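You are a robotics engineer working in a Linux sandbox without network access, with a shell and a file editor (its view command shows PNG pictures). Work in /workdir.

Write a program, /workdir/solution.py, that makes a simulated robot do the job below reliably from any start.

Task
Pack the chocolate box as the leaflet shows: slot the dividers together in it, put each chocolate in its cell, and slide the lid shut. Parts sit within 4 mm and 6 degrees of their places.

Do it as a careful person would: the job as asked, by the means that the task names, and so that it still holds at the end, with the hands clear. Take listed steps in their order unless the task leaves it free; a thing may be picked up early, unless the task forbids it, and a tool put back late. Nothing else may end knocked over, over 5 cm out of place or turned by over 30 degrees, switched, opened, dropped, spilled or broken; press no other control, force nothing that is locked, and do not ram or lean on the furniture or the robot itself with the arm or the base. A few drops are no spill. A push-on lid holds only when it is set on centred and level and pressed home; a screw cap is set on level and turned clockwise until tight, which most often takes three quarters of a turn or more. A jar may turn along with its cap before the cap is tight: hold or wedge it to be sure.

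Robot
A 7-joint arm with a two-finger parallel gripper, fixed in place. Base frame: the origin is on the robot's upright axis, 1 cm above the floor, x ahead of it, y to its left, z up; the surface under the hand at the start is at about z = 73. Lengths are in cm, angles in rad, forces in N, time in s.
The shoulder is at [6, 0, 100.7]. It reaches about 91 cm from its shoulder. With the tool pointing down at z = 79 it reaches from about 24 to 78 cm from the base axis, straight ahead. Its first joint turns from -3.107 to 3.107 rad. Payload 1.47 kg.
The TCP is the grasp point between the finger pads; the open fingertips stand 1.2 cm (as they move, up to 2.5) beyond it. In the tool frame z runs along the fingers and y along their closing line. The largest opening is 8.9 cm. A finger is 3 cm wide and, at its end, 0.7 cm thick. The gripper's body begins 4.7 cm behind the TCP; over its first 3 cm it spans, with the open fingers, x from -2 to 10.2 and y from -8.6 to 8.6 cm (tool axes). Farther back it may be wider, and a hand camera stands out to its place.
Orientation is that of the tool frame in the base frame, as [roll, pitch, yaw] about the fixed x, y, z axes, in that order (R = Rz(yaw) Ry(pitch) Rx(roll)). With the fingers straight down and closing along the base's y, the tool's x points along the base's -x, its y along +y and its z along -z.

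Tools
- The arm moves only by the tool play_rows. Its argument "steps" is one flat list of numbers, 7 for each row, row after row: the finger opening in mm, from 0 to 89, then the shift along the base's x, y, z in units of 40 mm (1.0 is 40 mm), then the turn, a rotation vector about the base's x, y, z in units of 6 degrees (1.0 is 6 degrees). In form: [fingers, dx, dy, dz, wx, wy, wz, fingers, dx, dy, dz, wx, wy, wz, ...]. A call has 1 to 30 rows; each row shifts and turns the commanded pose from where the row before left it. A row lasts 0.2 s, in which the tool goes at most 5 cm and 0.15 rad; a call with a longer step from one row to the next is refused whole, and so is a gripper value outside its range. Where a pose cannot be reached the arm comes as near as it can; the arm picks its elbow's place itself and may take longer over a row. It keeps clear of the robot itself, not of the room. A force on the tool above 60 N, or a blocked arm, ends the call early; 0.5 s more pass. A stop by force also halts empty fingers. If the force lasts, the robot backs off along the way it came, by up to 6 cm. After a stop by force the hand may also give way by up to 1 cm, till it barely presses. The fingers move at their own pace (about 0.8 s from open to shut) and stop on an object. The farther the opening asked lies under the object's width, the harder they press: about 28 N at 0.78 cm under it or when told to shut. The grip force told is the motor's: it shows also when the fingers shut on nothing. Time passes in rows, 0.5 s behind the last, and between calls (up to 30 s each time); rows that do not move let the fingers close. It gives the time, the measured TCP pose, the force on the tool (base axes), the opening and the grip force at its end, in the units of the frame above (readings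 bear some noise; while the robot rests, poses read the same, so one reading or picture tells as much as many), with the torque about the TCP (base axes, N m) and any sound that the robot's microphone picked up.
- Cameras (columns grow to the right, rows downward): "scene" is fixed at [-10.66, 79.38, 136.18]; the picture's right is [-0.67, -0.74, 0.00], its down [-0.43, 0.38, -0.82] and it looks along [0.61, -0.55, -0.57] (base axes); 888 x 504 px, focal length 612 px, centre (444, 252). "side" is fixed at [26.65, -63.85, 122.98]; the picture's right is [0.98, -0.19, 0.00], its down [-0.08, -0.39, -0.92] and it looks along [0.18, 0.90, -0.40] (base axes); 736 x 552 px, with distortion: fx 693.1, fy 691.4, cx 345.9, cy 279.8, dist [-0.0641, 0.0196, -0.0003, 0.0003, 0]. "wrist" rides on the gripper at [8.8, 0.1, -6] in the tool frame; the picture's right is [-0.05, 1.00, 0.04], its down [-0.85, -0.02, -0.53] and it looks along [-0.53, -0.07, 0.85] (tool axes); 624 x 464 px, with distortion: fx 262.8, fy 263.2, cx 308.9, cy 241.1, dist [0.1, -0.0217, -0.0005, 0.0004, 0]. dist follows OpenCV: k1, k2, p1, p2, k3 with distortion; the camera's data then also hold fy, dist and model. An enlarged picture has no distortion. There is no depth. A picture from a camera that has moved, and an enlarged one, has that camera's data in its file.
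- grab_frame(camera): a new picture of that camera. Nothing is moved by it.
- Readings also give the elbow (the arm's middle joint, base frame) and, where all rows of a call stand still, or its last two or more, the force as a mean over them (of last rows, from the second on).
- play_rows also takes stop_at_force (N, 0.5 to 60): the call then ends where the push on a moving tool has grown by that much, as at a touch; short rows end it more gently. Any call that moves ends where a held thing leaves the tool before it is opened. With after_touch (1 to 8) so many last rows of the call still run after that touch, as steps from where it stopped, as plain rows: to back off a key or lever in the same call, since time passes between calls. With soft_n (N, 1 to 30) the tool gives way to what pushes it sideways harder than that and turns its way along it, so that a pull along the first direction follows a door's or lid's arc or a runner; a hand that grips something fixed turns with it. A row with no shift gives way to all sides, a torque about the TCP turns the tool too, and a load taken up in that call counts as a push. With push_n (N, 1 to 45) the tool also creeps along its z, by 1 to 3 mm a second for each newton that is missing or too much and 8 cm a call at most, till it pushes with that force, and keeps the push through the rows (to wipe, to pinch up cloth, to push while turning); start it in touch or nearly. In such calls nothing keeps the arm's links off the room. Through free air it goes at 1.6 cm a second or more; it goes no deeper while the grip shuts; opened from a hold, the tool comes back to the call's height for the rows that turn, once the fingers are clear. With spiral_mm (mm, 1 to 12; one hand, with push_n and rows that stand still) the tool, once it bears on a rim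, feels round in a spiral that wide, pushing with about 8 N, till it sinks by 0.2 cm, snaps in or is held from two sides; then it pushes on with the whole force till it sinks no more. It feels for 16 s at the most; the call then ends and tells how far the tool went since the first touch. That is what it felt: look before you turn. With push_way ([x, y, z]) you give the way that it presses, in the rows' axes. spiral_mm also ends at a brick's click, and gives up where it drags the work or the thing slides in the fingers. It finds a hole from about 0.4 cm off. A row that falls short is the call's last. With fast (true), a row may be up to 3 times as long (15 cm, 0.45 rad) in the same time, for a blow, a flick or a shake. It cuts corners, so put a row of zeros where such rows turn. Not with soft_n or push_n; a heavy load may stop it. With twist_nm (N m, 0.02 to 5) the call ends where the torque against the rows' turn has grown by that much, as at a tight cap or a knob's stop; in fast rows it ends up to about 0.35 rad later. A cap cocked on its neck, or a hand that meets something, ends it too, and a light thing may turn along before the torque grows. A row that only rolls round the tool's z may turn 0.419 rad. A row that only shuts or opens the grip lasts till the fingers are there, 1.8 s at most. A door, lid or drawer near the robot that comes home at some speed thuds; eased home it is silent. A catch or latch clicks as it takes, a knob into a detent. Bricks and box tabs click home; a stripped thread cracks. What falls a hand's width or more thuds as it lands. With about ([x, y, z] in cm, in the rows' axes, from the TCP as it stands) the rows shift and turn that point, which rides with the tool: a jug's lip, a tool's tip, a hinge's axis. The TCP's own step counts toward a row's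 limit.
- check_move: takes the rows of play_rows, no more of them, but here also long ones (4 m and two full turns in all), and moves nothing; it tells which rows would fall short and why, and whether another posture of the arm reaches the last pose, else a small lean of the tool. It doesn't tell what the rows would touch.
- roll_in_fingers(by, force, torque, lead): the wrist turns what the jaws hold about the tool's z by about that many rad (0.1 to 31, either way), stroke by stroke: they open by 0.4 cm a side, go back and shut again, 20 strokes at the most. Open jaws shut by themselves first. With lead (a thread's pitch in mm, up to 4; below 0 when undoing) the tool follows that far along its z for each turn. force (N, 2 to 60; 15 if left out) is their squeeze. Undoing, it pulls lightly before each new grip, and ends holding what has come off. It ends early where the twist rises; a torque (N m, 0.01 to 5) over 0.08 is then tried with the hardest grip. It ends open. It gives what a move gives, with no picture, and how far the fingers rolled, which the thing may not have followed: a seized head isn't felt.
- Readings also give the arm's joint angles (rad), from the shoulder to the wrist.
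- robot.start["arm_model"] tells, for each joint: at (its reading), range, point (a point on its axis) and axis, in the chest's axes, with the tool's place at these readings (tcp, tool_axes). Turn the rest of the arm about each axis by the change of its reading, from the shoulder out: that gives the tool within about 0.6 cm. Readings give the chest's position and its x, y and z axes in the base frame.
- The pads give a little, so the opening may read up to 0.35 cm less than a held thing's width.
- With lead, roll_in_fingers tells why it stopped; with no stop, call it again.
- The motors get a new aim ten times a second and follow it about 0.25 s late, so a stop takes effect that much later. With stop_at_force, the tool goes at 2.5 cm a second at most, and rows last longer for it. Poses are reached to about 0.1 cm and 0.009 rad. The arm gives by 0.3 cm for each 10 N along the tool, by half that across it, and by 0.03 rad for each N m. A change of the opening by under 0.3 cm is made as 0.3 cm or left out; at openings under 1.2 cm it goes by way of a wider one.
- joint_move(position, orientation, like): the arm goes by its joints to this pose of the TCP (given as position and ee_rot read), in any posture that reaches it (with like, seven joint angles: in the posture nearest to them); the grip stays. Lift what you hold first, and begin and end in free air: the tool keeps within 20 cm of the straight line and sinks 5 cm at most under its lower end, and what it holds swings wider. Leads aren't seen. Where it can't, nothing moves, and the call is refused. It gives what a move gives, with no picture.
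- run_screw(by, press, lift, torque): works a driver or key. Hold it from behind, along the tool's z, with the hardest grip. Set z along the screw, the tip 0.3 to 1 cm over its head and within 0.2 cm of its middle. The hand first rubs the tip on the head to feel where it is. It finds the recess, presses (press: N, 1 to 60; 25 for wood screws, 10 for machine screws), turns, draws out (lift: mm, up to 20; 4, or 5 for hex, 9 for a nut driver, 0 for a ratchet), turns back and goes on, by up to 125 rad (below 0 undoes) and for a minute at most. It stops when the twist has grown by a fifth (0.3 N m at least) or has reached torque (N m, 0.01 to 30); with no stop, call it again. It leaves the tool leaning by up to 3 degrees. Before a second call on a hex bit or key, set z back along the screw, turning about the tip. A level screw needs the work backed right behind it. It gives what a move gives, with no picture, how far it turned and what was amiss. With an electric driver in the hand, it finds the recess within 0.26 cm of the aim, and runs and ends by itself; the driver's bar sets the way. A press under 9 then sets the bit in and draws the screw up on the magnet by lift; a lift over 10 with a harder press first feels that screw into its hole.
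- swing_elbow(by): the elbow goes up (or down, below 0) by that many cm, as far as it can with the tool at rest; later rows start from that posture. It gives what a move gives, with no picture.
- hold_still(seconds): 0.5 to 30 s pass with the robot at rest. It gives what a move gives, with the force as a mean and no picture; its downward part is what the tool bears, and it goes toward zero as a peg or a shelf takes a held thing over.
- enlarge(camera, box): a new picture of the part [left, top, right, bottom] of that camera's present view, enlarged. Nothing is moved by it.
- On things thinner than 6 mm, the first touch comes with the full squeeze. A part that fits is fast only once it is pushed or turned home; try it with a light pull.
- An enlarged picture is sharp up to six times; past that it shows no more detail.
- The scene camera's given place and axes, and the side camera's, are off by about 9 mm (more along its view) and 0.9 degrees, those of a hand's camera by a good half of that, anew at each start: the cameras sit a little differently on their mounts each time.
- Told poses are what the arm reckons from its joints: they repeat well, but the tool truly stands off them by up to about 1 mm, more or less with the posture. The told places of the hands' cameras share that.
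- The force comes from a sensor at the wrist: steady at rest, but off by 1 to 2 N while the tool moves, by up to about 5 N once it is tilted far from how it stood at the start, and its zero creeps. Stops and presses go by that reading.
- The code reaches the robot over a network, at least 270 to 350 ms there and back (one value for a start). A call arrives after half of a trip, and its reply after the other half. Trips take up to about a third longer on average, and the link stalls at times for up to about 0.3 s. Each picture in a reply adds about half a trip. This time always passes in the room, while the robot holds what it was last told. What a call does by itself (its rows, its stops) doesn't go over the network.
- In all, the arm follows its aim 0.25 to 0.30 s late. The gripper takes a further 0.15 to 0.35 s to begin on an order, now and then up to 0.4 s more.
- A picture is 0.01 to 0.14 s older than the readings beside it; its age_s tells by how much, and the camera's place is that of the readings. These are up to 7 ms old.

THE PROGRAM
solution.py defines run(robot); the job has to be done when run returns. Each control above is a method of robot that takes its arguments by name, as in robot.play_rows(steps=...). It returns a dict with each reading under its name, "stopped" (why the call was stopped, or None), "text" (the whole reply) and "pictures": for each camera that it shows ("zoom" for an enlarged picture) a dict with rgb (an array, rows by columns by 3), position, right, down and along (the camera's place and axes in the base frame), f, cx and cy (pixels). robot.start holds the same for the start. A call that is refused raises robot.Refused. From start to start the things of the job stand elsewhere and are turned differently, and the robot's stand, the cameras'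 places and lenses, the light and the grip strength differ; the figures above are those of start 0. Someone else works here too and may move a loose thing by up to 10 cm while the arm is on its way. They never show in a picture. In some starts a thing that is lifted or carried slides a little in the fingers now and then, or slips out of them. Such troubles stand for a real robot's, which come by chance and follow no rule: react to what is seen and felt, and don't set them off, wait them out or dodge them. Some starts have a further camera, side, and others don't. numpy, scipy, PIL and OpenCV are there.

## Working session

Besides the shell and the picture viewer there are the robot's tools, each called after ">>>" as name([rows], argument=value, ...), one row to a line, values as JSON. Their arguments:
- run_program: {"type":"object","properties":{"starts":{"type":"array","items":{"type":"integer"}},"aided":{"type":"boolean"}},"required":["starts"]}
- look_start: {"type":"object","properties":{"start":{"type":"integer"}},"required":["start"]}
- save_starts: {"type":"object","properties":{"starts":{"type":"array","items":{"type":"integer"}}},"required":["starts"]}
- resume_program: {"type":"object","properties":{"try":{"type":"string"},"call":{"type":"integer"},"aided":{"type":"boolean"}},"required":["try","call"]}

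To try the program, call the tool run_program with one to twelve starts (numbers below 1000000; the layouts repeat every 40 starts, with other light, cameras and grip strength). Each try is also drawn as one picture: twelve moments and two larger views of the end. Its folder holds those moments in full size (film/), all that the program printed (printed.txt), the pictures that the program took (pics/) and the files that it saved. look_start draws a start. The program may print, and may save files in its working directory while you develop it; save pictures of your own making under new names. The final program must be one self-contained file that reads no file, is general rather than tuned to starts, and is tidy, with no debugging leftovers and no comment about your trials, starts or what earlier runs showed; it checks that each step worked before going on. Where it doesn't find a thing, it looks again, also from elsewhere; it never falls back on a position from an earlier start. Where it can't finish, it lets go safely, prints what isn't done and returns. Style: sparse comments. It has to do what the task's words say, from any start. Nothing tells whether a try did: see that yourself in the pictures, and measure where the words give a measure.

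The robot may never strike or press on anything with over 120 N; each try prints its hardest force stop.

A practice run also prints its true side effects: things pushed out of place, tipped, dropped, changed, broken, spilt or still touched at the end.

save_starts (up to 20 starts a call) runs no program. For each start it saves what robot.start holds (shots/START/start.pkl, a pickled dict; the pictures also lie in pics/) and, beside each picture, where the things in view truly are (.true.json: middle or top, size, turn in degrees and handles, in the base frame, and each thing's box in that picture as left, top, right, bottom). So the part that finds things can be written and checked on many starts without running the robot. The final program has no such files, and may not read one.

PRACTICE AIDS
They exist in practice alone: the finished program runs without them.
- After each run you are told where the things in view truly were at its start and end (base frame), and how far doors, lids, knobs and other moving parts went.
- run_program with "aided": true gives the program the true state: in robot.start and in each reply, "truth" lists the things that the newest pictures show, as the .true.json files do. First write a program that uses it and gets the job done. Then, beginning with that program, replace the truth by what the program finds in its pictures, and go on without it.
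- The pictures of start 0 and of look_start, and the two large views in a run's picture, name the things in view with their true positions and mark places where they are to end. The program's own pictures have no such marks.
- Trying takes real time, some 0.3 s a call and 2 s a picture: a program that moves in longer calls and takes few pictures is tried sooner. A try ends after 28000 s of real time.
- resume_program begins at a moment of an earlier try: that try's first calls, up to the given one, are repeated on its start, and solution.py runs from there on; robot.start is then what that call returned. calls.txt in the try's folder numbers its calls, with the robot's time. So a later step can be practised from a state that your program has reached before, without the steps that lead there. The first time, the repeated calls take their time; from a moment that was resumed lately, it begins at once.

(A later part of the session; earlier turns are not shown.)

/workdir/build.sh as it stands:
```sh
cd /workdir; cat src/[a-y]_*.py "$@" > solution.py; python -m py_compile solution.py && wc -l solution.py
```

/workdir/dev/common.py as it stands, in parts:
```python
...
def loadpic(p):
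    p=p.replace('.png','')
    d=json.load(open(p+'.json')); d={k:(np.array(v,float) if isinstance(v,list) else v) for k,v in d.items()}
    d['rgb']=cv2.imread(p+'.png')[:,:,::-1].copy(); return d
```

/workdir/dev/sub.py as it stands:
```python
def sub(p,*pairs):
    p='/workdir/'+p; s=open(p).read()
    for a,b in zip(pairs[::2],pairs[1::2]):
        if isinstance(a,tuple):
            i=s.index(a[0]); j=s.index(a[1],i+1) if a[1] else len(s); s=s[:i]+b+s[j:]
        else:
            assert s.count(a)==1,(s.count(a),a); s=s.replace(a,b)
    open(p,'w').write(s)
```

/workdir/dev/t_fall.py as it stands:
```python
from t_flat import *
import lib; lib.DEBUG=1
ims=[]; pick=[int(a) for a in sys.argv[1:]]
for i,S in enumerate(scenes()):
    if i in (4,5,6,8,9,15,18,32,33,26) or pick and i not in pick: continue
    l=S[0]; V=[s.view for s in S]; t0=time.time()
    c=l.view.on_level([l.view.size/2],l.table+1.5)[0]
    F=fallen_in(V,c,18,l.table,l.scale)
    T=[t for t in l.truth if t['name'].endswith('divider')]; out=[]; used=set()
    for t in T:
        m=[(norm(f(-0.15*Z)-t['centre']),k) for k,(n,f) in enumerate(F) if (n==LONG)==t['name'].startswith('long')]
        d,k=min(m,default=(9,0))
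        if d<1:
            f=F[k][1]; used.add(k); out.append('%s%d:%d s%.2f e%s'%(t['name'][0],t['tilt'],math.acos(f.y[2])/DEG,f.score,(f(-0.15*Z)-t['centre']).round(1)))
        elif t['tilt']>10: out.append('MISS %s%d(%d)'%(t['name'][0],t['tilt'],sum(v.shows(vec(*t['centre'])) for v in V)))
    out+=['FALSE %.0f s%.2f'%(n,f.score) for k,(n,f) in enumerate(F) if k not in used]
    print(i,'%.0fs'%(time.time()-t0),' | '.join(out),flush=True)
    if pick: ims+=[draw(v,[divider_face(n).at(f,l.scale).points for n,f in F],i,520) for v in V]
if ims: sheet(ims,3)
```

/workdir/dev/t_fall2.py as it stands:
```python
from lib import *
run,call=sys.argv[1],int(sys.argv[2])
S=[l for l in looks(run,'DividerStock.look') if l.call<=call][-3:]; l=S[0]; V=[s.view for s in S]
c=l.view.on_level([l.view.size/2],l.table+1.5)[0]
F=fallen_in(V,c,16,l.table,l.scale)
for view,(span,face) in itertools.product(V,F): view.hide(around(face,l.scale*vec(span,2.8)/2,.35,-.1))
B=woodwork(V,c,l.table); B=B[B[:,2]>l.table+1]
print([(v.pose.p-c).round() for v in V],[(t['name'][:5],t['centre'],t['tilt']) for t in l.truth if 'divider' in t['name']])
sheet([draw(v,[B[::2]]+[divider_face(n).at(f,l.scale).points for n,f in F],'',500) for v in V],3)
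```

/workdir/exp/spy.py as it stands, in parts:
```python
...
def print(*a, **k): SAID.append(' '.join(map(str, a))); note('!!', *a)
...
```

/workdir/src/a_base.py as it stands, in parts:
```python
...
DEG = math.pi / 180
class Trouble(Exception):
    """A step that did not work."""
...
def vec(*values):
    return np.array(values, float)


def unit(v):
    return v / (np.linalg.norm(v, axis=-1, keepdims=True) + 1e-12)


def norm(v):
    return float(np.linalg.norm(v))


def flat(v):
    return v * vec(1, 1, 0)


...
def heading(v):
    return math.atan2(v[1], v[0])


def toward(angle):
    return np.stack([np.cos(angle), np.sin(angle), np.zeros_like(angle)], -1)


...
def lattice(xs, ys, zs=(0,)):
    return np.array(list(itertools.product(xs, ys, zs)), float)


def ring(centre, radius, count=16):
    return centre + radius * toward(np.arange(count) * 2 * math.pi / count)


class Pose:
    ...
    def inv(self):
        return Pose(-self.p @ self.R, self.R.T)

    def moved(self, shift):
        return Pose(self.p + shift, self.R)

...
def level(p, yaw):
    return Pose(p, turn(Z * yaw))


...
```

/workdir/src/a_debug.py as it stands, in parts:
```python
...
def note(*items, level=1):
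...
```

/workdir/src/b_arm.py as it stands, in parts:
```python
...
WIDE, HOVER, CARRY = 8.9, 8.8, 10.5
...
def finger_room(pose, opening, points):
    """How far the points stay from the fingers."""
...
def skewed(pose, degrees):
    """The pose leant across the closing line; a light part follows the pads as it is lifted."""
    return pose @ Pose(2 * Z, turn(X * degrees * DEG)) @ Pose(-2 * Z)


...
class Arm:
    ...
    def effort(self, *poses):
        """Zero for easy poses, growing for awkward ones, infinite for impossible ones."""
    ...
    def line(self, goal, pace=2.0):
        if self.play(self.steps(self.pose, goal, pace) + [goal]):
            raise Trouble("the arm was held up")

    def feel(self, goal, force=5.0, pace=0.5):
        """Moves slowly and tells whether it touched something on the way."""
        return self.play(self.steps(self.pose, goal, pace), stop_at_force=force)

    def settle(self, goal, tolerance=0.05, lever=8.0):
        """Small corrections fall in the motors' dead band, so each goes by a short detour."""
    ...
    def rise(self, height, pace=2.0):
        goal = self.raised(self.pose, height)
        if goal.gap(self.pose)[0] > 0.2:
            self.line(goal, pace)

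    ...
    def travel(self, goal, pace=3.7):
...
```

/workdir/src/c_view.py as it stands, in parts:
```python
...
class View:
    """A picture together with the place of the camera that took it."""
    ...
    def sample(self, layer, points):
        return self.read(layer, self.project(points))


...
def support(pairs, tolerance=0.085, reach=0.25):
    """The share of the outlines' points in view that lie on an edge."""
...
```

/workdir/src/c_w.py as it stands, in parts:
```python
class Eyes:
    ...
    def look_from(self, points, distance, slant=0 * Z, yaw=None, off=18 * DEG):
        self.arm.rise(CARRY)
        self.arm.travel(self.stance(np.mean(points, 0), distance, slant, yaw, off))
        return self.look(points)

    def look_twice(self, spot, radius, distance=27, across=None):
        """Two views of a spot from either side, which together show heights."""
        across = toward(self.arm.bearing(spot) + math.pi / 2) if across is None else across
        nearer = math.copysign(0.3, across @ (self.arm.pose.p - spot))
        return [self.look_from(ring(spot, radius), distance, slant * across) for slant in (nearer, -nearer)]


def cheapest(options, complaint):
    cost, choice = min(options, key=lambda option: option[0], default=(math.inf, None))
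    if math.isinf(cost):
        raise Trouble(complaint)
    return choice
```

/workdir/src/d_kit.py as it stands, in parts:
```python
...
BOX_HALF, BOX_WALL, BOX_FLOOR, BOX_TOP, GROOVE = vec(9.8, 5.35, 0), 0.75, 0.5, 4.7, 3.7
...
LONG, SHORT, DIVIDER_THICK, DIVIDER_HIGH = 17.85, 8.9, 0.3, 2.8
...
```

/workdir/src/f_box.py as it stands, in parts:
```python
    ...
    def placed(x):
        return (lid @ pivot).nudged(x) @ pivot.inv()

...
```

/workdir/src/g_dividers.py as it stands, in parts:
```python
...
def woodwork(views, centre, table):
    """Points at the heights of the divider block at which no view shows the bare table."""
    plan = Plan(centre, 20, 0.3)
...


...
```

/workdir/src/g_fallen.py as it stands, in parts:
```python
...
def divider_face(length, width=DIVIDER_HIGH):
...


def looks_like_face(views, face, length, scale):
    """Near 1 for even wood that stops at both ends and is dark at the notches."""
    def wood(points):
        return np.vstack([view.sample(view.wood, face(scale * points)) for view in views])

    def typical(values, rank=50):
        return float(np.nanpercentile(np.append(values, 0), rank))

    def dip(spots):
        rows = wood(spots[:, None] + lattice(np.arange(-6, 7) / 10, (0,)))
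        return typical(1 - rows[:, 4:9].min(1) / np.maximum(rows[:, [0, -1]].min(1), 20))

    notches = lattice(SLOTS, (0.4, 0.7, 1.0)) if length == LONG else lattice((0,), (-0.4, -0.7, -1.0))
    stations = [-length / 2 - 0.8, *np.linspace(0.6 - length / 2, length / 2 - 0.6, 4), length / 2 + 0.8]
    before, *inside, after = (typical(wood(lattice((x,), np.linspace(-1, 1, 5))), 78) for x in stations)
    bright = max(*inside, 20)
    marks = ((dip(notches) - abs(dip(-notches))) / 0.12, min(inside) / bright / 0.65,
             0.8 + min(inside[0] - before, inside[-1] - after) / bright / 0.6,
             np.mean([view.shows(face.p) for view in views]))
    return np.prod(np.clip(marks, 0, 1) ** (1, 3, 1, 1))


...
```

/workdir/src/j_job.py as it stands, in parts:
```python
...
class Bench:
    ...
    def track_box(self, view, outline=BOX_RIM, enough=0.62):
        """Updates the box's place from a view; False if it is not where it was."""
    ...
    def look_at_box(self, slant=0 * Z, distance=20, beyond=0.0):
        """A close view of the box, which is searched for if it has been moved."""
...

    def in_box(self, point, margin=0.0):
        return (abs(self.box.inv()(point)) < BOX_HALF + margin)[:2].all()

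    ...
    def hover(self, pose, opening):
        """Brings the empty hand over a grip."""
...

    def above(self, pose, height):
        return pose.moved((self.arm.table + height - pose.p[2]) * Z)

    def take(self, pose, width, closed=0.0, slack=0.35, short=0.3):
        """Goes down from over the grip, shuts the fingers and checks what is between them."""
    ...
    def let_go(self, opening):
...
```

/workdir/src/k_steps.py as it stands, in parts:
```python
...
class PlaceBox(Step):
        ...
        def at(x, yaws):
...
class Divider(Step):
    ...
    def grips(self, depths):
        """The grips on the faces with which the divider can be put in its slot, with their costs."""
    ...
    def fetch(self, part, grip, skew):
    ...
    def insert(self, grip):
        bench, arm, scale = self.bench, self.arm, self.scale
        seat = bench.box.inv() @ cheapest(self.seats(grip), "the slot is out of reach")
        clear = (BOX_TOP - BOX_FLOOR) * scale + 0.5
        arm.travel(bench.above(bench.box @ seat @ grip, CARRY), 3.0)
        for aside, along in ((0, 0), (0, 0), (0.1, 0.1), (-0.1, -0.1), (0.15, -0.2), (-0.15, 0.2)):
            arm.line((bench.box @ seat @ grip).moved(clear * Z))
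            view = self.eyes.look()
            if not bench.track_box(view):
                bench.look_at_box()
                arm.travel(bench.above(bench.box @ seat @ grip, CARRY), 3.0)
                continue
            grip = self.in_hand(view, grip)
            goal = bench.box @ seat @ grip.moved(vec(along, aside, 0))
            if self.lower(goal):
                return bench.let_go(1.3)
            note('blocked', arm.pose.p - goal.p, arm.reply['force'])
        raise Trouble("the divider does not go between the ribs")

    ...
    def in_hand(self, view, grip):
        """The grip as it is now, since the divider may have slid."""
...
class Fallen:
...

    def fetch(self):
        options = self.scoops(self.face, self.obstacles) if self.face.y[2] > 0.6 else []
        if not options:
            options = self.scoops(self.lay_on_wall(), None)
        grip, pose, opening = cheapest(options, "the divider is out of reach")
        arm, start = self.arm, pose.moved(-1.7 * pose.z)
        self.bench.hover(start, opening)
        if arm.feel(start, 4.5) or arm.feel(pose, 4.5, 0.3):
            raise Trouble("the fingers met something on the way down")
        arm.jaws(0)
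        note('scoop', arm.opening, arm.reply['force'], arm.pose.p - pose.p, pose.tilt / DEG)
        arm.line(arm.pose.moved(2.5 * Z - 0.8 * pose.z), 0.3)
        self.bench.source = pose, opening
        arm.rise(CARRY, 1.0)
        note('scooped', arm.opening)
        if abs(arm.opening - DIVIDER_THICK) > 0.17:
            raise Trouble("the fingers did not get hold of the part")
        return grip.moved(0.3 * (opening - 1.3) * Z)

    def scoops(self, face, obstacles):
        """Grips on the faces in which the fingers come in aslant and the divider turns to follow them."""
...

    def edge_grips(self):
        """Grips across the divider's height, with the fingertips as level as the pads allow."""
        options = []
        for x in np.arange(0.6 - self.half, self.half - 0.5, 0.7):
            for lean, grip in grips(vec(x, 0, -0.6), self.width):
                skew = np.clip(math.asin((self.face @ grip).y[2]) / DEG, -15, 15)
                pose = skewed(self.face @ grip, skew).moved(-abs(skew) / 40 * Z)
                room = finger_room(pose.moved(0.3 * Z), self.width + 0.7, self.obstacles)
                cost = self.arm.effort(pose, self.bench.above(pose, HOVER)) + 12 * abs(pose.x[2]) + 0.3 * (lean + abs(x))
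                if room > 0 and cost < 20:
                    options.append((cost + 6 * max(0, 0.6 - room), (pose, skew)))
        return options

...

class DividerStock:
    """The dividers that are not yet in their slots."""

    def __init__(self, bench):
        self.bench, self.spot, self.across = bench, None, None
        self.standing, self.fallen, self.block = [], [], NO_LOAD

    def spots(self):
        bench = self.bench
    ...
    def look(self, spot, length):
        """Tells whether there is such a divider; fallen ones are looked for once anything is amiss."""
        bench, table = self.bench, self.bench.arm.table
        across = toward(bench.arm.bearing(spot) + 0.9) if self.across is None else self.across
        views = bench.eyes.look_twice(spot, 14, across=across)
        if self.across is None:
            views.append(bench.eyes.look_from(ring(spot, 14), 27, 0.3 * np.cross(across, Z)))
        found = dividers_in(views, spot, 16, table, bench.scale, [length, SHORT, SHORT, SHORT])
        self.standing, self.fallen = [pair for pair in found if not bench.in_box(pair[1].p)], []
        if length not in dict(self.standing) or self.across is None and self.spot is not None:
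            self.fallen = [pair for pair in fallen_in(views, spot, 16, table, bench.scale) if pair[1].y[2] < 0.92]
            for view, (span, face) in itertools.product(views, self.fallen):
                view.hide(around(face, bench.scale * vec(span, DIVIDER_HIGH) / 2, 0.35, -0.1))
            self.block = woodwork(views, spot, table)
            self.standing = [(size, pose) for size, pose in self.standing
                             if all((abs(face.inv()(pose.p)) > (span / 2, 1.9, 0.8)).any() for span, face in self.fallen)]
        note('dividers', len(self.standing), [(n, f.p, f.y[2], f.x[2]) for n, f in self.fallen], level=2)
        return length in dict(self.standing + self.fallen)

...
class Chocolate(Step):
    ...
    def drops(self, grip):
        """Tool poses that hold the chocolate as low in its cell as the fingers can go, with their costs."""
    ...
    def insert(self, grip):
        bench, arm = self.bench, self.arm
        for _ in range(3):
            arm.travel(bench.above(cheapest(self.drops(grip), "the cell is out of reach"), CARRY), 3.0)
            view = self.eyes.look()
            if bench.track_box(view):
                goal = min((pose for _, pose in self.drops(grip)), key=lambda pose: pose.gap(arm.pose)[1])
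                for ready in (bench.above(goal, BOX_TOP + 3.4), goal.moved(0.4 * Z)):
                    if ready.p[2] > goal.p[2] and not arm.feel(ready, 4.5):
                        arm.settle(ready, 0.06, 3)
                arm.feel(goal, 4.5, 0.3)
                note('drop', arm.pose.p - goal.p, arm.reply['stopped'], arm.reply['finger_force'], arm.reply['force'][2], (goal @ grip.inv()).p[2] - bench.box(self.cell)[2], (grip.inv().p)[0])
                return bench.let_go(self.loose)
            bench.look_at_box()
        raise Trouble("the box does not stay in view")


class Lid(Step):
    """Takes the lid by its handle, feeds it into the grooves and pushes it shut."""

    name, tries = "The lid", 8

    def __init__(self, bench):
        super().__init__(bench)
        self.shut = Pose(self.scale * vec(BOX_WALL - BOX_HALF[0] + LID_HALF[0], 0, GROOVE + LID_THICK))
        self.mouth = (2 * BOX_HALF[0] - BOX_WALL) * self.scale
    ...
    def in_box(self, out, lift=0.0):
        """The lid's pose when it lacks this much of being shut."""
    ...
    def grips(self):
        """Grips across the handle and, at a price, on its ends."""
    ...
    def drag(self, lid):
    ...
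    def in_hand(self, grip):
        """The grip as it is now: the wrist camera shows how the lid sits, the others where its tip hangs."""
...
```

View /workdir/viz/m.png

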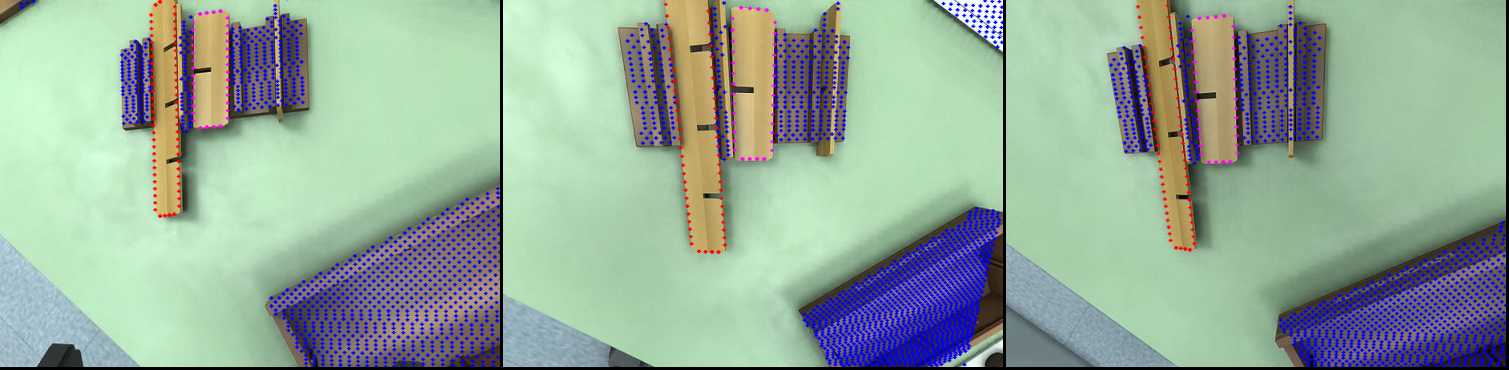

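```bash
cd /workdir && python - <<'E'
import sys; sys.path.insert(0,'dev')
from sub import sub
sub('src/k_steps.py',
 '''            self.block = woodwork(views, spot, table)
''','''            wood = woodwork(views, spot, table)
            self.block = wood[~bench.in_box(wood)]
''',
 '''        views = bench.eyes.look_twice(spot, 14, across=across)
        if self.across is None:
            views.append(bench.eyes.look_from(ring(spot, 14), 27''','''        radius = 18 if spot is bench.lost else 14
        views = bench.eyes.look_twice(spot, radius, across=across)
        if self.across is None:
            views.append(bench.eyes.look_from(ring(spot, radius), 27''')
sub('src/j_job.py','''def in_box(self, point, margin=0.0):
        return (abs(self.box.inv()(point)) < BOX_HALF + margin)[:2].all()''','''def in_box(self, points, margin=0.0):
        return (abs(self.box.inv()(points)) < BOX_HALF + margin)[..., :2].all(-1)''')
E
bash build.sh exp/drop2.py exp/spy.py
```

```text
2154 solution.py
```

>>> run_program(starts=[12,6], aided=true)

```text
start 12: the program ran to its end; ended at 276 s after 110 calls; force stops 0; side effects: none; picture: runs/035_start12/film.png
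truly, at the start (base frame, cm): chocolate box middle [25.8, 52.6, 76.0], turned -154.0 degrees; long divider middle [3.8, 73.1, 75.7], turned 84.0 degrees; short divider middle [8.9, 70.7, 75.7], turned -90.0 degrees; short divider middle [10.9, 70.5, 75.7], turned -86.0 degrees; short divider middle [16.3, 70.7, 75.7], turned -90.0 degrees; dark chocolate truffle middle [38.8, 32.3, 75.6], turned 152.0 degrees; gold foil praline middle [33.7, 41.0, 75.7], turned -23.0 degrees; white chocolate praline middle [34.6, 35.3, 75.3], turned 32.0 degrees; red foil praline middle [40.8, 39.0, 75.4], turned -176.0 degrees; white chocolate praline middle [39.6, 26.7, 75.3], turned 139.0 degrees; red foil praline middle [44.8, 26.7, 75.4], turned -55.0 degrees; dark chocolate truffle middle [38.4, 43.7, 75.6], turned -70.0 degrees; gold foil praline middle [43.2, 31.6, 75.7], turned 31.0 degrees; sliding lid middle [56.3, 41.8, 75.8], turned -54.0 degrees; chocolate platter middle [40.0, 33.9, 74.0], turned -60.0 degrees; lid rest middle [58.1, 38.0, 74.3], turned -81.0 degrees
truly, at the end (base frame, cm): chocolate box middle [25.8, 52.6, 76.0], turned -154.0 degrees; long divider middle [11.4, 63.4, 76.1], turned 85.0 degrees; short divider middle [8.7, 70.8, 75.7], turned -89.0 degrees; short divider middle [10.7, 70.7, 75.7], turned -86.0 degrees; short divider middle [16.1, 70.9, 75.7], turned -89.0 degrees; dark chocolate truffle middle [38.8, 32.3, 75.6], turned 152.0 degrees; gold foil praline middle [33.7, 41.0, 75.7], turned -23.0 degrees; white chocolate praline middle [34.6, 35.3, 75.3], turned 32.0 degrees; red foil praline middle [40.8, 39.0, 75.4], turned -176.0 degrees; white chocolate praline middle [39.6, 26.7, 75.3], turned 139.0 degrees; red foil praline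 middle [44.8, 26.7, 75.4], turned -55.0 degrees; dark chocolate truffle middle [38.4, 43.7, 75.6], turned -70.0 degrees; gold foil praline middle [43.2, 31.6, 75.7], turned 31.0 degrees; sliding lid middle [56.3, 41.8, 75.8], turned -54.0 degrees; divider block middle [10.6, 70.9, 74.5], turned 1.0 degrees; chocolate platter middle [40.0, 33.9, 74.0], turned -60.0 degrees
5 troubles; FAILED The long divider it did not work after several attempts

start 6: the program ran to its end; ended at 400 s after 173 calls; force stops 0; side effects: none; picture: runs/035_start6/film.png
truly, at the start (base frame, cm): chocolate box middle [55.9, 27.8, 77.3], turned -60.0 degrees; long divider middle [45.0, 59.7, 77.0], turned 24.0 degrees; short divider middle [43.4, 57.0, 77.0], turned -152.0 degrees; short divider middle [45.2, 53.7, 77.0], turned -152.0 degrees; short divider middle [46.9, 50.4, 77.0], turned -152.0 degrees; dark chocolate truffle middle [64.3, 9.9, 76.9], turned 101.0 degrees; gold foil praline middle [70.6, 6.5, 77.0], turned 114.0 degrees; white chocolate praline middle [71.7, 12.6, 76.6], turned -16.0 degrees; red foil praline middle [67.6, -6.8, 76.7], turned -136.0 degrees; white chocolate praline middle [66.3, 5.1, 76.6], turned 100.0 degrees; red foil praline middle [74.1, -2.5, 76.7], turned -87.0 degrees; dark chocolate truffle middle [65.7, 0.8, 76.9], turned -53.0 degrees; gold foil praline middle [73.3, 2.6, 77.0], turned -45.0 degrees; sliding lid middle [85.0, 13.0, 77.3], turned 96.0 degrees; chocolate platter middle [69.4, 3.6, 75.3], turned -77.0 degrees
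truly, at the end (base frame, cm): chocolate box middle [55.8, 27.9, 77.3], turned -60.0 degrees; long divider middle [55.8, 27.9, 76.9], turned -60.0 degrees; short divider middle [43.4, 57.0, 77.0], turned -152.0 degrees; short divider middle [45.2, 53.7, 77.0], turned -152.0 degrees; short divider middle [51.7, 42.2, 75.1], turned -153.0 degrees; dark chocolate truffle middle [64.3, 9.9, 76.9], turned 101.0 degrees; gold foil praline middle [70.6, 6.5, 77.0], turned 114.0 degrees; white chocolate praline middle [71.7, 12.6, 76.6], turned -16.0 degrees; red foil praline middle [67.6, -6.8, 76.7], turned -136.0 degrees; white chocolate praline middle [66.3, 5.1, 76.6], turned 100.0 degrees; red foil praline middle [74.1, -2.5, 76.7], turned -87.0 degrees; dark chocolate truffle middle [65.7, 0.8, 76.9], turned -53.0 degrees; gold foil praline middle [73.3, 2.6, 77.0], turned -45.0 degrees; sliding lid middle [85.0, 13.0, 77.3], turned 96.0 degrees; chocolate platter middle [69.4, 3.6, 75.3], turned -77.0 degrees; lid rest middle [83.9, 11.4, 75.6], turned -80.0 degrees
6 troubles; FAILED Short divider 1 it did not work after several attempts
```

```bash
cd /workdir && cat > dev/n.sh <<'E'
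for d in /workdir/runs/$1*; do echo $d | cut -d/ -f4; grep -v -E ' box [01]|divider( [123])? 0\.[0-4]| at \[|aligned|calibration|touch| lower | grip \[| hover |lost on purpose' $d/notes.txt | cut -c1-150; done
E
bash dev/n.sh 035
```

```text
035_start12
#30 dividers 4 []
#34 took 0.28 0.29 24.80 [-0.000 -0.000 -0.016]
#45 dividers 3 [[17.85 [7.37 67.19 75.14] -0.43 0.03]]
#48 took 2.68 2.70 20.90 [0.001 -0.02 0.07]
#48 rest [3.86 4.88 4.83] [-3.15 0.000 1.61] 15.00
#51 !! The long divider: the box is no longer where it was.
#69 dividers 3 [[17.85 [6.75 67.05 74.97] -0.30 -0.06]]
#73 took 2.04 2.70 0.000 [0.012 0.04 0.07]
#73 !! The long divider: the fingers did not get hold of the part.
#83 dividers 3 []
#89 dividers 4 []
#93 took 0.28 0.29 24.90 [0.03 -0.06 0.03]
#95 !! The long divider: the part slipped out of the fingers.
#104 dividers 0 [[17.85 [11.57 63.43 76.67] -0.99 -0.12]]
#107 dragged [-0.40 -4.48 0.000] [-0.10 0.60 1.90] None
#107 !! The long divider: the divider had to be drawn clear.
#110 !! FAILED The long divider it did not work after several attempts
035_start6
#2 !! unwind [2.32 -1.75 -0.41 1.92 -1.48 2.66 -3.06]
#33 dividers 4 []
#37 took 0.32 0.29 25.50 [0.017 0.07 -0.05]
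#48 dividers 1 [[17.85 [50.91 41.34 75.38] 0.008 -0.007] [8.90 [44.89 54.21 76.65] 0.12 -0.004] [8.90 [46.75 50.97 76.50] 0.017 0.008]]
#53 took 2.77 2.75 24.50 [0.06 0.016 0.26]
#53 rest [-9.32 0.000 4.90] [-0.40 0.000 2.14] -0.46
#59 laid [-0.02 0.011 0.11] [-0.10 -0.20 0.60] 2.77
#65 scoop 0.68 [-1.80 -1.40 7.20] [0.13 0.06 0.47] 50.03
#67 scooped 0.29
#72 in hand 0.98 [-0.22 0.09 -0.37] [0.000 0.001 -0.001]
#88 gap [-0.005 0.08 -0.03] [0.20 -0.40 -0.10]
#92 The long divider 1.00 0.03 0.006
#98 dividers 1 []
#103 took 0.29 0.29 25.60 [-0.005 0.009 -0.03]
#116 dividers 0 [[8.90 [51.74 42.01 75.40] -0.02 -0.006]]
#120 took 2.77 2.75 22.20 [0.04 0.03 0.23]
#120 !! Short divider 1: there is no place to take a new grip.
#133 dividers 0 [[8.90 [51.83 42.10 75.37] -0.02 -0.006]]
#137 took 2.81 2.75 24.60 [-0.001 0.03 0.29]
#137 !! Short divider 1: there is no place to take a new grip.
#150 dividers 0 [[8.90 [51.71 42.15 75.35] -0.02 -0.006]]
#153 took 2.77 2.75 21.50 [0.07 0.014 0.30]
#153 !! Short divider 1: there is no place to take a new grip.
#165 dividers 0 [[8.90 [51.80 42.22 75.32] -0.03 -0.008]]
#169 took 2.77 2.75 24.70 [0.03 0.10 0.33]
#169 !! Short divider 1: there is no place to take a new grip.
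#173 !! FAILED Short divider 1 it did not work after several attempts
```

```bash
cd /workdir/dev && cat >> t_fall2.py <<'E'
for n,f in F:
    W=[View(loadpic(s.path)).placed(s.view.pose) for s in S]
    print(n,f.p,[round(support([(v,divider_face(n).at(f,l.scale))]),2) for v in W],[np.nanpercentile(v.sample(v.wood,f(lattice((-3.3,-2,2,3.3),np.linspace(-1,1,9)))),(15,85)).round() for v in W])
E
python t_fall2.py 035_start6 48 2>/dev/null
```

```text
[array([-1., -5., 26.]), array([-1., 10., 26.]), array([ 7.,  2., 26.])] [('long ', [50.8, 41.3, 75.1], 90), ('short', [43.4, 57.0, 77.0], 0), ('short', [45.2, 53.7, 77.0], 0), ('short', [46.9, 50.4, 77.0], 0), ('divid', [44.3, 55.4, 75.7], 0)]
17.85 [50.907 41.341 75.379] [0.96, 0.97, 1.0] [array([183., 194.]), array([166., 176.]), array([166., 191.])]
8.9 [46.957 50.423 77.038] [0.84, 0.64, 0.93] [array([ 81., 116.]), array([ 59., 151.]), array([ 75., 109.])]
8.9 [44.893 54.214 76.646] [0.7, 0.67, 0.69] [array([78., 99.]), array([ 57., 136.]), array([66., 94.])]
```

View /workdir/viz/m.png

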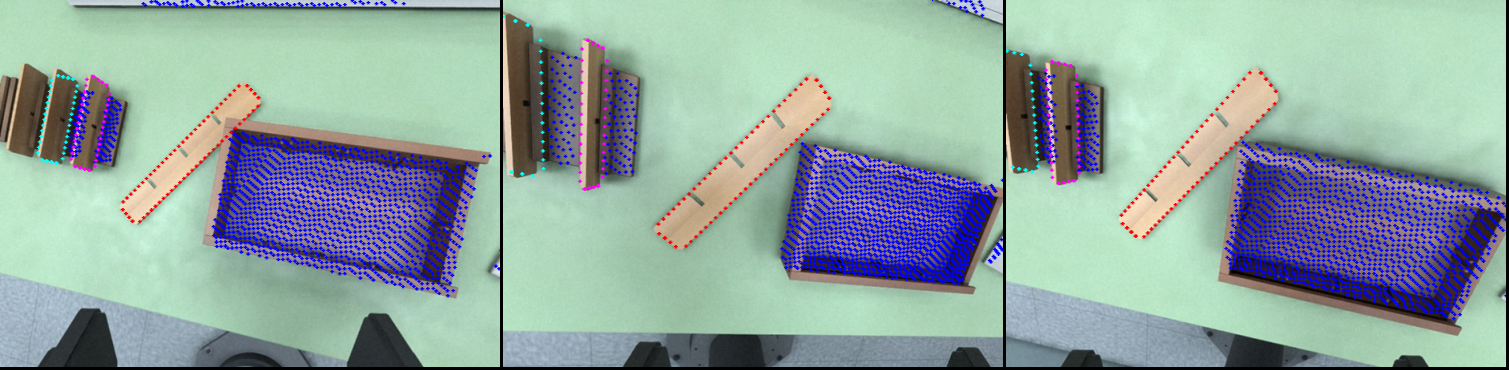

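```bash
cd /workdir && python - <<'E'
import sys; sys.path.insert(0,'dev')
from sub import sub
sub('src/g_fallen.py',
 '''"""Near 1 for even wood that''','''"""Near 1 for evenly bright wood that''',
 '''    bright = max(*inside, 20)
''','''    bright = max(typical(wood(lattice(stations, np.linspace(-3, 3, 41))), 95), 20)
    lit = typical(wood(lattice(stations[1:-1], np.linspace(-1, 1, 5)))) / (0.3 + 0.5 * face.z[2])
''',
 'min(inside) / bright / 0.65,','min(min(inside) / 0.55, lit) / bright,')
sub('src/k_steps.py',
 ('''    def fetch(self):
        options = self.scoops(self.face''','''        grip, pose, opening = cheapest'''),'''    def fetch(self):
        options = self.scoops(self.face, self.obstacles) if self.face.y[2] > 0.6 else []
        if not options:
            options = self.scoops(self.lay_on_wall(), None)
''',
 ('    def edge_grips(self):','class DividerStock'),'''    def rests(self):
        """Places on the box's walls, with the top edge jutting out, and the costs of the new grip there."""
        box = self.bench.box
        walls = [(x, side * 5.05, (1 - side) * math.pi / 2) for x in (0, -4, 4) for side in (1, -1)]
        for x, y, yaw in walls + [(-9.5, 0, math.pi / 2)]:
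            rest = level(self.step.scale * vec(x, y, BOX_TOP + DIVIDER_THICK), yaw)
            room = np.linalg.norm(flat(self.obstacles - (box @ rest)(9 * Y)), axis=1).min()
            cost = min((cost for cost, _ in self.scoops(box @ rest, None)), default=math.inf)
            yield cost + max(0, 6 - room) + abs(x) / 20, rest

    def edge_grips(self):
        """Grips across the divider's height, with the fingertips as level as the pads allow."""
        bench, rests, options = self.bench, list(self.rests()), []
        for x in np.arange(0.6 - self.half, self.half - 0.5, 0.7):
            for lean, grip in grips(vec(x, 0, -0.6), self.width):
                skew = np.clip(math.asin((self.face @ grip).y[2]) / DEG, -12, 12)
                pose = skewed(self.face @ grip, skew).moved(-abs(skew) / 40 * Z)
                room = finger_room(pose.moved(0.3 * Z), self.width + 0.7, self.obstacles)
                if room > 0:
                    cost = (self.arm.effort(pose, bench.above(pose, HOVER)) + 12 * abs(pose.x[2])
                            + 0.3 * (lean + abs(x)) + 6 * max(0, 0.6 - room))
                    options += [(cost + more + self.arm.effort(bench.above(bench.box @ rest @ grip, CARRY)),
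                                 (pose, skew, rest)) for more, rest in rests]
        return [option for option in options if math.isfinite(option[0])]

    def lay_on_wall(self):
        bench, arm = self.bench, self.arm
        options = self.edge_grips()
        if not options:
            self.free()
            raise Trouble("the divider had to be moved clear")
        pose, skew, rest = cheapest(options, "")
        bench.hover(pose, self.width + 0.7)
        bench.take(pose, self.width, self.width - 0.6, short=0.5 + abs(skew) / 40 + 1.5 * abs(pose.x[2]))
        grip = self.face.inv() @ skewed(arm.pose, -skew)
        grip = grip.moved(-grip.p[1] * Y)
        note('rest', rest.p, grip.p, skew)
        arm.rise(CARRY, 1.0)
        bench.carry_to_box(rest @ grip)
        goal = bench.box @ rest @ grip
        arm.settle(bench.above(goal, HOVER), 0.06, self.half)
        arm.feel(goal.moved(-0.1 * Z), 3, 0.3)
        note('laid', arm.pose.p - goal.p, arm.reply['force'], arm.opening)
        bench.let_go(self.width + 0.7)
        bench.lost = (bench.box @ rest).p
        return bench.box @ rest

    def free(self):
        """Moves the divider to where there is more room: a flat one is drawn, any other pushed."""
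        bench, arm, face = self.bench, self.arm, self.face
        spots = face(lattice(vec(0, -0.5, 0.5) * self.half, (0,)))

        def room(way):
            return np.linalg.norm(flat(self.obstacles - (spots + 4 * way)[:, None]), axis=2).min(1).mean()

        if face.tilt < 0.2 and face.p[2] < arm.table + 1.2:
            return bench.drag(spots, 4 * max(toward(face.yaw + np.arange(8) * 45 * DEG), key=room))
        high = face(math.copysign(self.width / 2, face.y[2]) * Y)
        if face.y[2] < -0.7:
            pushes = [(high + x * face.x, -unit(flat(face.z))) for x in (0, 1 - self.half, self.half - 1)]
        else:
            pushes = [(high - side * self.half * face.x + y * flat(face.p - high), side * unit(flat(face.x)))
                      for side in (1, -1) for y in (0, 1, 2)]
        poses = [(lean - 0.3 * room(way), pose, way) for spot, way in pushes
                 for lean, pose in grips(spot - 1.7 * way - 0.5 * Z, 0, heading(way) + vec(90, -90) * DEG) if lean < 1.1]
        pose, way = cheapest([(cost + arm.effort(pose, bench.above(pose, HOVER)), (pose, way)) for cost, pose, way in poses
                              if finger_room(pose, 0, self.obstacles - np.arange(6)[:, None, None] * way).min() > 0],
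                             "the divider cannot be got at")
        bench.hover(pose, 0)
        arm.feel(pose, 3)
        arm.feel(arm.pose.moved(5.2 * way), 8)
        note('pushed', way, arm.pose.p - pose.p, arm.reply['stopped'])


''',
 '''        arm.travel(bench.above(bench.box @ seat @ grip, CARRY), 3.0)
        for aside, along in ((0, 0), (0, 0), (0.1, 0.1), (-0.1, -0.1), (0.15, -0.2), (-0.15, 0.2)):
            arm.line((bench.box @ seat @ grip).moved(clear * Z))
            view = self.eyes.look()
            if not bench.track_box(view):
                bench.look_at_box()
                arm.travel(bench.above(bench.box @ seat @ grip, CARRY), 3.0)
                continue
            grip = self.in_hand(view, grip)
''','''        for aside, along in ((0, 0), (0, 0), (0.1, 0.1), (-0.1, -0.1), (0.15, -0.2), (-0.15, 0.2)):
            grip = self.in_hand(bench.carry_to_box(seat @ grip, clear), grip)
''',
 ('''        for _ in range(3):
            arm.travel(bench.above(cheapest(self.drops''','class Lid('),'''        place = bench.box.inv() @ cheapest(self.drops(grip), "the cell is out of reach")
        bench.carry_to_box(place)
        goal = bench.box @ place
        for ready in (bench.above(goal, BOX_TOP + 3.4), goal.moved(0.4 * Z)):
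            if ready.p[2] > goal.p[2] and not arm.feel(ready, 4.5):
                arm.settle(ready, 0.06, 3)
        arm.feel(goal, 4.5, 0.3)
        note('drop', arm.pose.p - goal.p, arm.reply['stopped'], arm.reply['finger_force'], arm.reply['force'][2], (goal @ grip.inv()).p[2] - bench.box(self.cell)[2], (grip.inv().p)[0])
        bench.let_go(self.loose)


''')
sub('src/j_job.py','''    def above(self, pose, height):''','''    def carry_to_box(self, place, height=None):
        """Brings the hand over a pose given in the box's frame, and follows the box if it has been moved."""
        def view():
            pose = self.box @ place
            if norm(flat(pose.p - self.arm.pose.p)) > 1:
                self.arm.travel(self.above(pose, CARRY), 3.0)
            if height:
                self.arm.line(pose.moved(height * Z))
            return self.eyes.look()

        seen = view()
        if not self.track_box(seen):
            self.look_at_box()
            seen = view()
            self.track_box(seen)
        return seen

    def above(self, pose, height):''')
E
cd dev;  python t_fall.py | grep -E 'MISS|FALSE|s0:[1-9][0-9]' | cut -c1-170; python t_fall2.py 035_start6 48 2>/dev/null | cut -c1-60; cd ..;  bash build.sh exp/drop2.py exp/spy.py
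```

```text
1 8s MISS l90(3) | s105:103 s0.82 e[-0.1 -0.   0. ] | FALSE 9 s0.72
14 8s MISS l24(2) | s58:59 s0.72 e[ 0.3 -0.1  0.2]
16 8s MISS l22(2) | s57:59 s0.75 e[ 0.1 -0.1 -0.1] | s90:89 s0.82 e[-0.   0.1  0.1]
23 8s l86:84 s0.96 e[-0.  -0.   0.1] | s82:82 s0.87 e[-0.1  0.1  0. ] | MISS s64(3) | MISS s64(3)
28 7s MISS l90(1) | s65:72 s0.63 e[ 0.1  0.1 -0. ]
29 7s l90:91 s0.94 e[-0.1  0.1  0.1] | s90:91 s0.92 e[-0.1  0.   0.1] | s65:72 s0.61 e[ 0.1  0.1 -0.1] | s0:86 s0.60 e[-0.4  0.4 -0.6]
30 7s l90:90 s0.96 e[-0.1  0.1  0.1] | s90:88 s0.83 e[-0.   0.1  0. ] | MISS s65(3)
31 7s l90:90 s0.91 e[0. 0. 0.] | MISS s64(3)
34 8s MISS l90(2) | MISS s64(1) | s90:90 s0.84 e[-0.1  0.   0.1]
[array([-1., -5., 26.]), array([-1., 10., 26.]), array([ 7.,
17.85 [50.907 41.341 75.379] [0.96, 0.97, 1.0] [array([183.,
8.9 [46.957 50.423 77.038] [0.84, 0.64, 0.93] [array([ 81., 
2175 solution.py
```

>>> run_program(starts=[12,6,3,9], aided=true)

```text
start 12: the program ran to its end; ended at 263 s after 100 calls; force stops 0; side effects: none; picture: runs/036_start12/film.png
truly, at the start (base frame, cm): chocolate box middle [25.8, 52.6, 76.0], turned -154.0 degrees; long divider middle [3.8, 73.1, 75.7], turned 84.0 degrees; short divider middle [8.9, 70.7, 75.7], turned -90.0 degrees; short divider middle [10.9, 70.5, 75.7], turned -86.0 degrees; short divider middle [16.3, 70.7, 75.7], turned -90.0 degrees; dark chocolate truffle middle [38.8, 32.3, 75.6], turned 152.0 degrees; gold foil praline middle [33.7, 41.0, 75.7], turned -23.0 degrees; white chocolate praline middle [34.6, 35.3, 75.3], turned 32.0 degrees; red foil praline middle [40.8, 39.0, 75.4], turned -176.0 degrees; white chocolate praline middle [39.6, 26.7, 75.3], turned 139.0 degrees; red foil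 praline middle [44.8, 26.7, 75.4], turned -55.0 degrees; dark chocolate truffle middle [38.4, 43.7, 75.6], turned -70.0 degrees; gold foil praline middle [43.2, 31.6, 75.7], turned 31.0 degrees; sliding lid middle [56.3, 41.8, 75.8], turned -54.0 degrees; chocolate platter middle [40.0, 33.9, 74.0], turned -60.0 degrees; lid rest middle [58.1, 38.0, 74.3], turned -81.0 degrees
truly, at the end (base frame, cm): chocolate box middle [26.0, 52.7, 76.0], turned -154.0 degrees; long divider middle [9.5, 67.5, 75.5], turned 87.0 degrees; short divider middle [8.8, 70.8, 75.7], turned -94.0 degrees; short divider middle [11.7, 70.4, 75.4], turned -93.0 degrees; short divider middle [16.2, 70.3, 75.7], turned -94.0 degrees; dark chocolate truffle middle [38.8, 32.3, 75.6], turned 152.0 degrees; gold foil praline middle [33.7, 41.0, 75.7], turned -23.0 degrees; white chocolate praline middle [34.6, 35.3, 75.3], turned 32.0 degrees; red foil praline middle [40.8, 39.0, 75.4], turned -176.0 degrees; white chocolate praline middle [39.6, 26.7, 75.3], turned 139.0 degrees; red foil praline middle [44.8, 26.7, 75.4], turned -55.0 degrees; dark chocolate truffle middle [38.4, 43.7, 75.6], turned -70.0 degrees; gold foil praline middle [43.2, 31.6, 75.7], turned 31.0 degrees; sliding lid middle [56.3, 41.8, 75.8], turned -54.0 degrees; divider block middle [10.7, 70.7, 74.5], turned -4.0 degrees; chocolate platter middle [40.0, 33.9, 74.0], turned -60.0 degrees
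5 troubles; FAILED The long divider it did not work after several attempts

start 6: the program ran to its end; ended at 688 s after 308 calls; force stops 0; side effects: none; picture: runs/036_start6/film.png
truly, at the start (base frame, cm): chocolate box middle [55.9, 27.8, 77.3], turned -60.0 degrees; long divider middle [45.0, 59.7, 77.0], turned 24.0 degrees; short divider middle [43.4, 57.0, 77.0], turned -152.0 degrees; short divider middle [45.2, 53.7, 77.0], turned -152.0 degrees; short divider middle [46.9, 50.4, 77.0], turned -152.0 degrees; dark chocolate truffle middle [64.3, 9.9, 76.9], turned 101.0 degrees; gold foil praline middle [70.6, 6.5, 77.0], turned 114.0 degrees; white chocolate praline middle [71.7, 12.6, 76.6], turned -16.0 degrees; red foil praline middle [67.6, -6.8, 76.7], turned -136.0 degrees; white chocolate praline middle [66.3, 5.1, 76.6], turned 100.0 degrees; red foil praline middle [74.1, -2.5, 76.7], turned -87.0 degrees; dark chocolate truffle middle [65.7, 0.8, 76.9], turned -53.0 degrees; gold foil praline middle [73.3, 2.6, 77.0], turned -45.0 degrees; sliding lid middle [85.0, 13.0, 77.3], turned 96.0 degrees; chocolate platter middle [69.4, 3.6, 75.3], turned -77.0 degrees
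truly, at the end (base frame, cm): chocolate box middle [55.9, 28.6, 77.3], turned -60.0 degrees; long divider middle [55.9, 28.5, 76.9], turned -60.0 degrees; short divider middle [55.9, 28.5, 76.9], turned 30.0 degrees; short divider middle [53.6, 32.5, 76.9], turned -149.0 degrees; short divider middle [58.2, 24.6, 76.9], turned -150.0 degrees; dark chocolate truffle middle [64.3, 9.9, 76.9], turned 101.0 degrees; gold foil praline middle [70.6, 6.5, 77.0], turned 114.0 degrees; white chocolate praline middle [71.7, 12.6, 76.6], turned -16.0 degrees; red foil praline middle [67.6, -6.8, 76.7], turned -136.0 degrees; white chocolate praline middle [66.3, 5.1, 76.6], turned 100.0 degrees; red foil praline middle [74.1, -2.5, 76.7], turned -87.0 degrees; dark chocolate truffle middle [65.7, 0.8, 76.9], turned -53.0 degrees; gold foil praline middle [73.3, 2.6, 77.0], turned -45.0 degrees; sliding lid middle [85.0, 13.0, 77.3], turned 96.0 degrees; chocolate platter middle [69.4, 3.6, 75.3], turned -77.0 degrees; lid rest middle [83.9, 11.4, 75.6], turned -80.0 degrees
6 troubles; ALL IN

start 3: the program ran to its end; ended at 522 s after 227 calls; force stops 0; side effects: none; picture: runs/036_start3/film.png
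truly, at the start (base frame, cm): chocolate box middle [36.4, 55.0, 75.2], turned -125.0 degrees; long divider middle [15.1, 70.7, 74.4], turned 34.0 degrees; short divider middle [21.4, 68.9, 74.9], turned -143.0 degrees; short divider middle [24.3, 65.2, 74.9], turned -144.0 degrees; short divider middle [24.6, 62.6, 74.9], turned -142.0 degrees; dark chocolate truffle middle [43.0, 29.0, 74.9], turned 148.0 degrees; gold foil praline middle [35.2, 34.5, 75.0], turned 59.0 degrees; white chocolate praline middle [39.7, 32.1, 74.6], turned 180.0 degrees; red foil praline middle [48.1, 23.2, 74.7], turned -14.0 degrees; white chocolate praline middle [49.0, 32.2, 74.6], turned -116.0 degrees; red foil praline middle [52.2, 28.8, 74.7], turned 100.0 degrees; dark chocolate truffle middle [45.3, 35.6, 74.9], turned -49.0 degrees; gold foil praline middle [38.7, 38.1, 75.0], turned -15.0 degrees; sliding lid middle [64.6, 35.3, 75.0], turned -37.0 degrees; chocolate platter middle [44.4, 30.8, 73.3], turned -45.0 degrees
truly, at the end (base frame, cm): chocolate box middle [36.4, 58.3, 75.2], turned -124.0 degrees; long divider middle [36.4, 58.3, 74.8], turned 56.0 degrees; short divider middle [24.6, 72.6, 74.2], turned -147.0 degrees; short divider middle [34.0, 54.7, 74.8], turned 145.0 degrees; short divider middle [38.1, 57.9, 73.6], turned -127.0 degrees; dark chocolate truffle middle [43.0, 29.0, 74.9], turned 148.0 degrees; gold foil praline middle [35.2, 34.5, 75.0], turned 59.0 degrees; white chocolate praline middle [39.7, 32.1, 74.6], turned 180.0 degrees; red foil praline middle [48.1, 23.2, 74.7], turned -14.0 degrees; white chocolate praline middle [49.0, 32.2, 74.6], turned -116.0 degrees; red foil praline middle [52.2, 28.8, 74.7], turned 100.0 degrees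; dark chocolate truffle middle [45.3, 35.6, 74.9], turned -49.0 degrees; gold foil praline middle [38.7, 38.1, 75.0], turned -15.0 degrees; sliding lid middle [64.6, 35.3, 75.0], turned -37.0 degrees; divider block middle [23.3, 66.9, 73.7], turned -54.0 degrees; chocolate platter middle [44.4, 30.8, 73.3], turned -45.0 degrees
7 troubles; FAILED Short divider 2 it did not work after several attempts

start 9: the program ran to its end; ended at 824 s after 382 calls; force stops 0; side effects: none; picture: runs/036_start9/film.png
truly, at the start (base frame, cm): chocolate box middle [47.4, 37.6, 76.7], turned 104.0 degrees; long divider middle [32.9, 59.5, 76.3], turned 13.0 degrees; short divider middle [31.8, 54.9, 76.3], turned -170.0 degrees; short divider middle [32.6, 53.1, 76.3], turned -170.0 degrees; short divider middle [33.2, 49.4, 76.3], turned 10.0 degrees; dark chocolate truffle middle [48.8, 18.4, 76.3], turned 91.0 degrees; gold foil praline middle [54.1, 5.6, 76.4], turned -83.0 degrees; white chocolate praline middle [51.8, 10.8, 76.0], turned -139.0 degrees; red foil praline middle [58.2, 4.9, 76.1], turned -157.0 degrees; white chocolate praline middle [58.4, 16.4, 76.0], turned 48.0 degrees; red foil praline middle [62.4, 3.3, 76.1], turned 91.0 degrees; dark chocolate truffle middle [54.5, 19.3, 76.3], turned -85.0 degrees; gold foil praline middle [61.5, 10.7, 76.4], turned 112.0 degrees; sliding lid middle [66.7, 32.8, 76.6], turned -85.0 degrees; divider block middle [32.2, 55.0, 75.1], turned -80.0 degrees
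truly, at the end (base frame, cm): chocolate box middle [42.5, 37.9, 76.7], turned 130.0 degrees; long divider middle [42.5, 37.9, 76.2], turned 130.0 degrees; short divider middle [31.7, 55.3, 75.7], turned -166.0 degrees; short divider middle [39.6, 41.4, 76.2], turned -140.0 degrees; short divider middle [31.4, 43.2, 74.5], turned 38.0 degrees; dark chocolate truffle middle [48.8, 18.4, 76.3], turned 91.0 degrees; gold foil praline middle [54.1, 5.6, 76.4], turned -83.0 degrees; white chocolate praline middle [51.8, 10.8, 76.0], turned -139.0 degrees; red foil praline middle [58.2, 4.9, 76.1], turned -157.0 degrees; white chocolate praline middle [58.4, 16.4, 76.0], turned 48.0 degrees; red foil praline middle [62.4, 3.3, 76.1], turned 91.0 degrees; dark chocolate truffle middle [54.5, 19.3, 76.3], turned -85.0 degrees; gold foil praline middle [61.5, 10.7, 76.4], turned 112.0 degrees; sliding lid middle [66.7, 32.8, 76.6], turned -85.0 degrees; divider block middle [32.3, 55.1, 75.1], turned -76.0 degrees; chocolate platter middle [56.1, 11.0, 74.7], turned -64.0 degrees
8 troubles; FAILED Short divider 2 it did not work after several attempts
```

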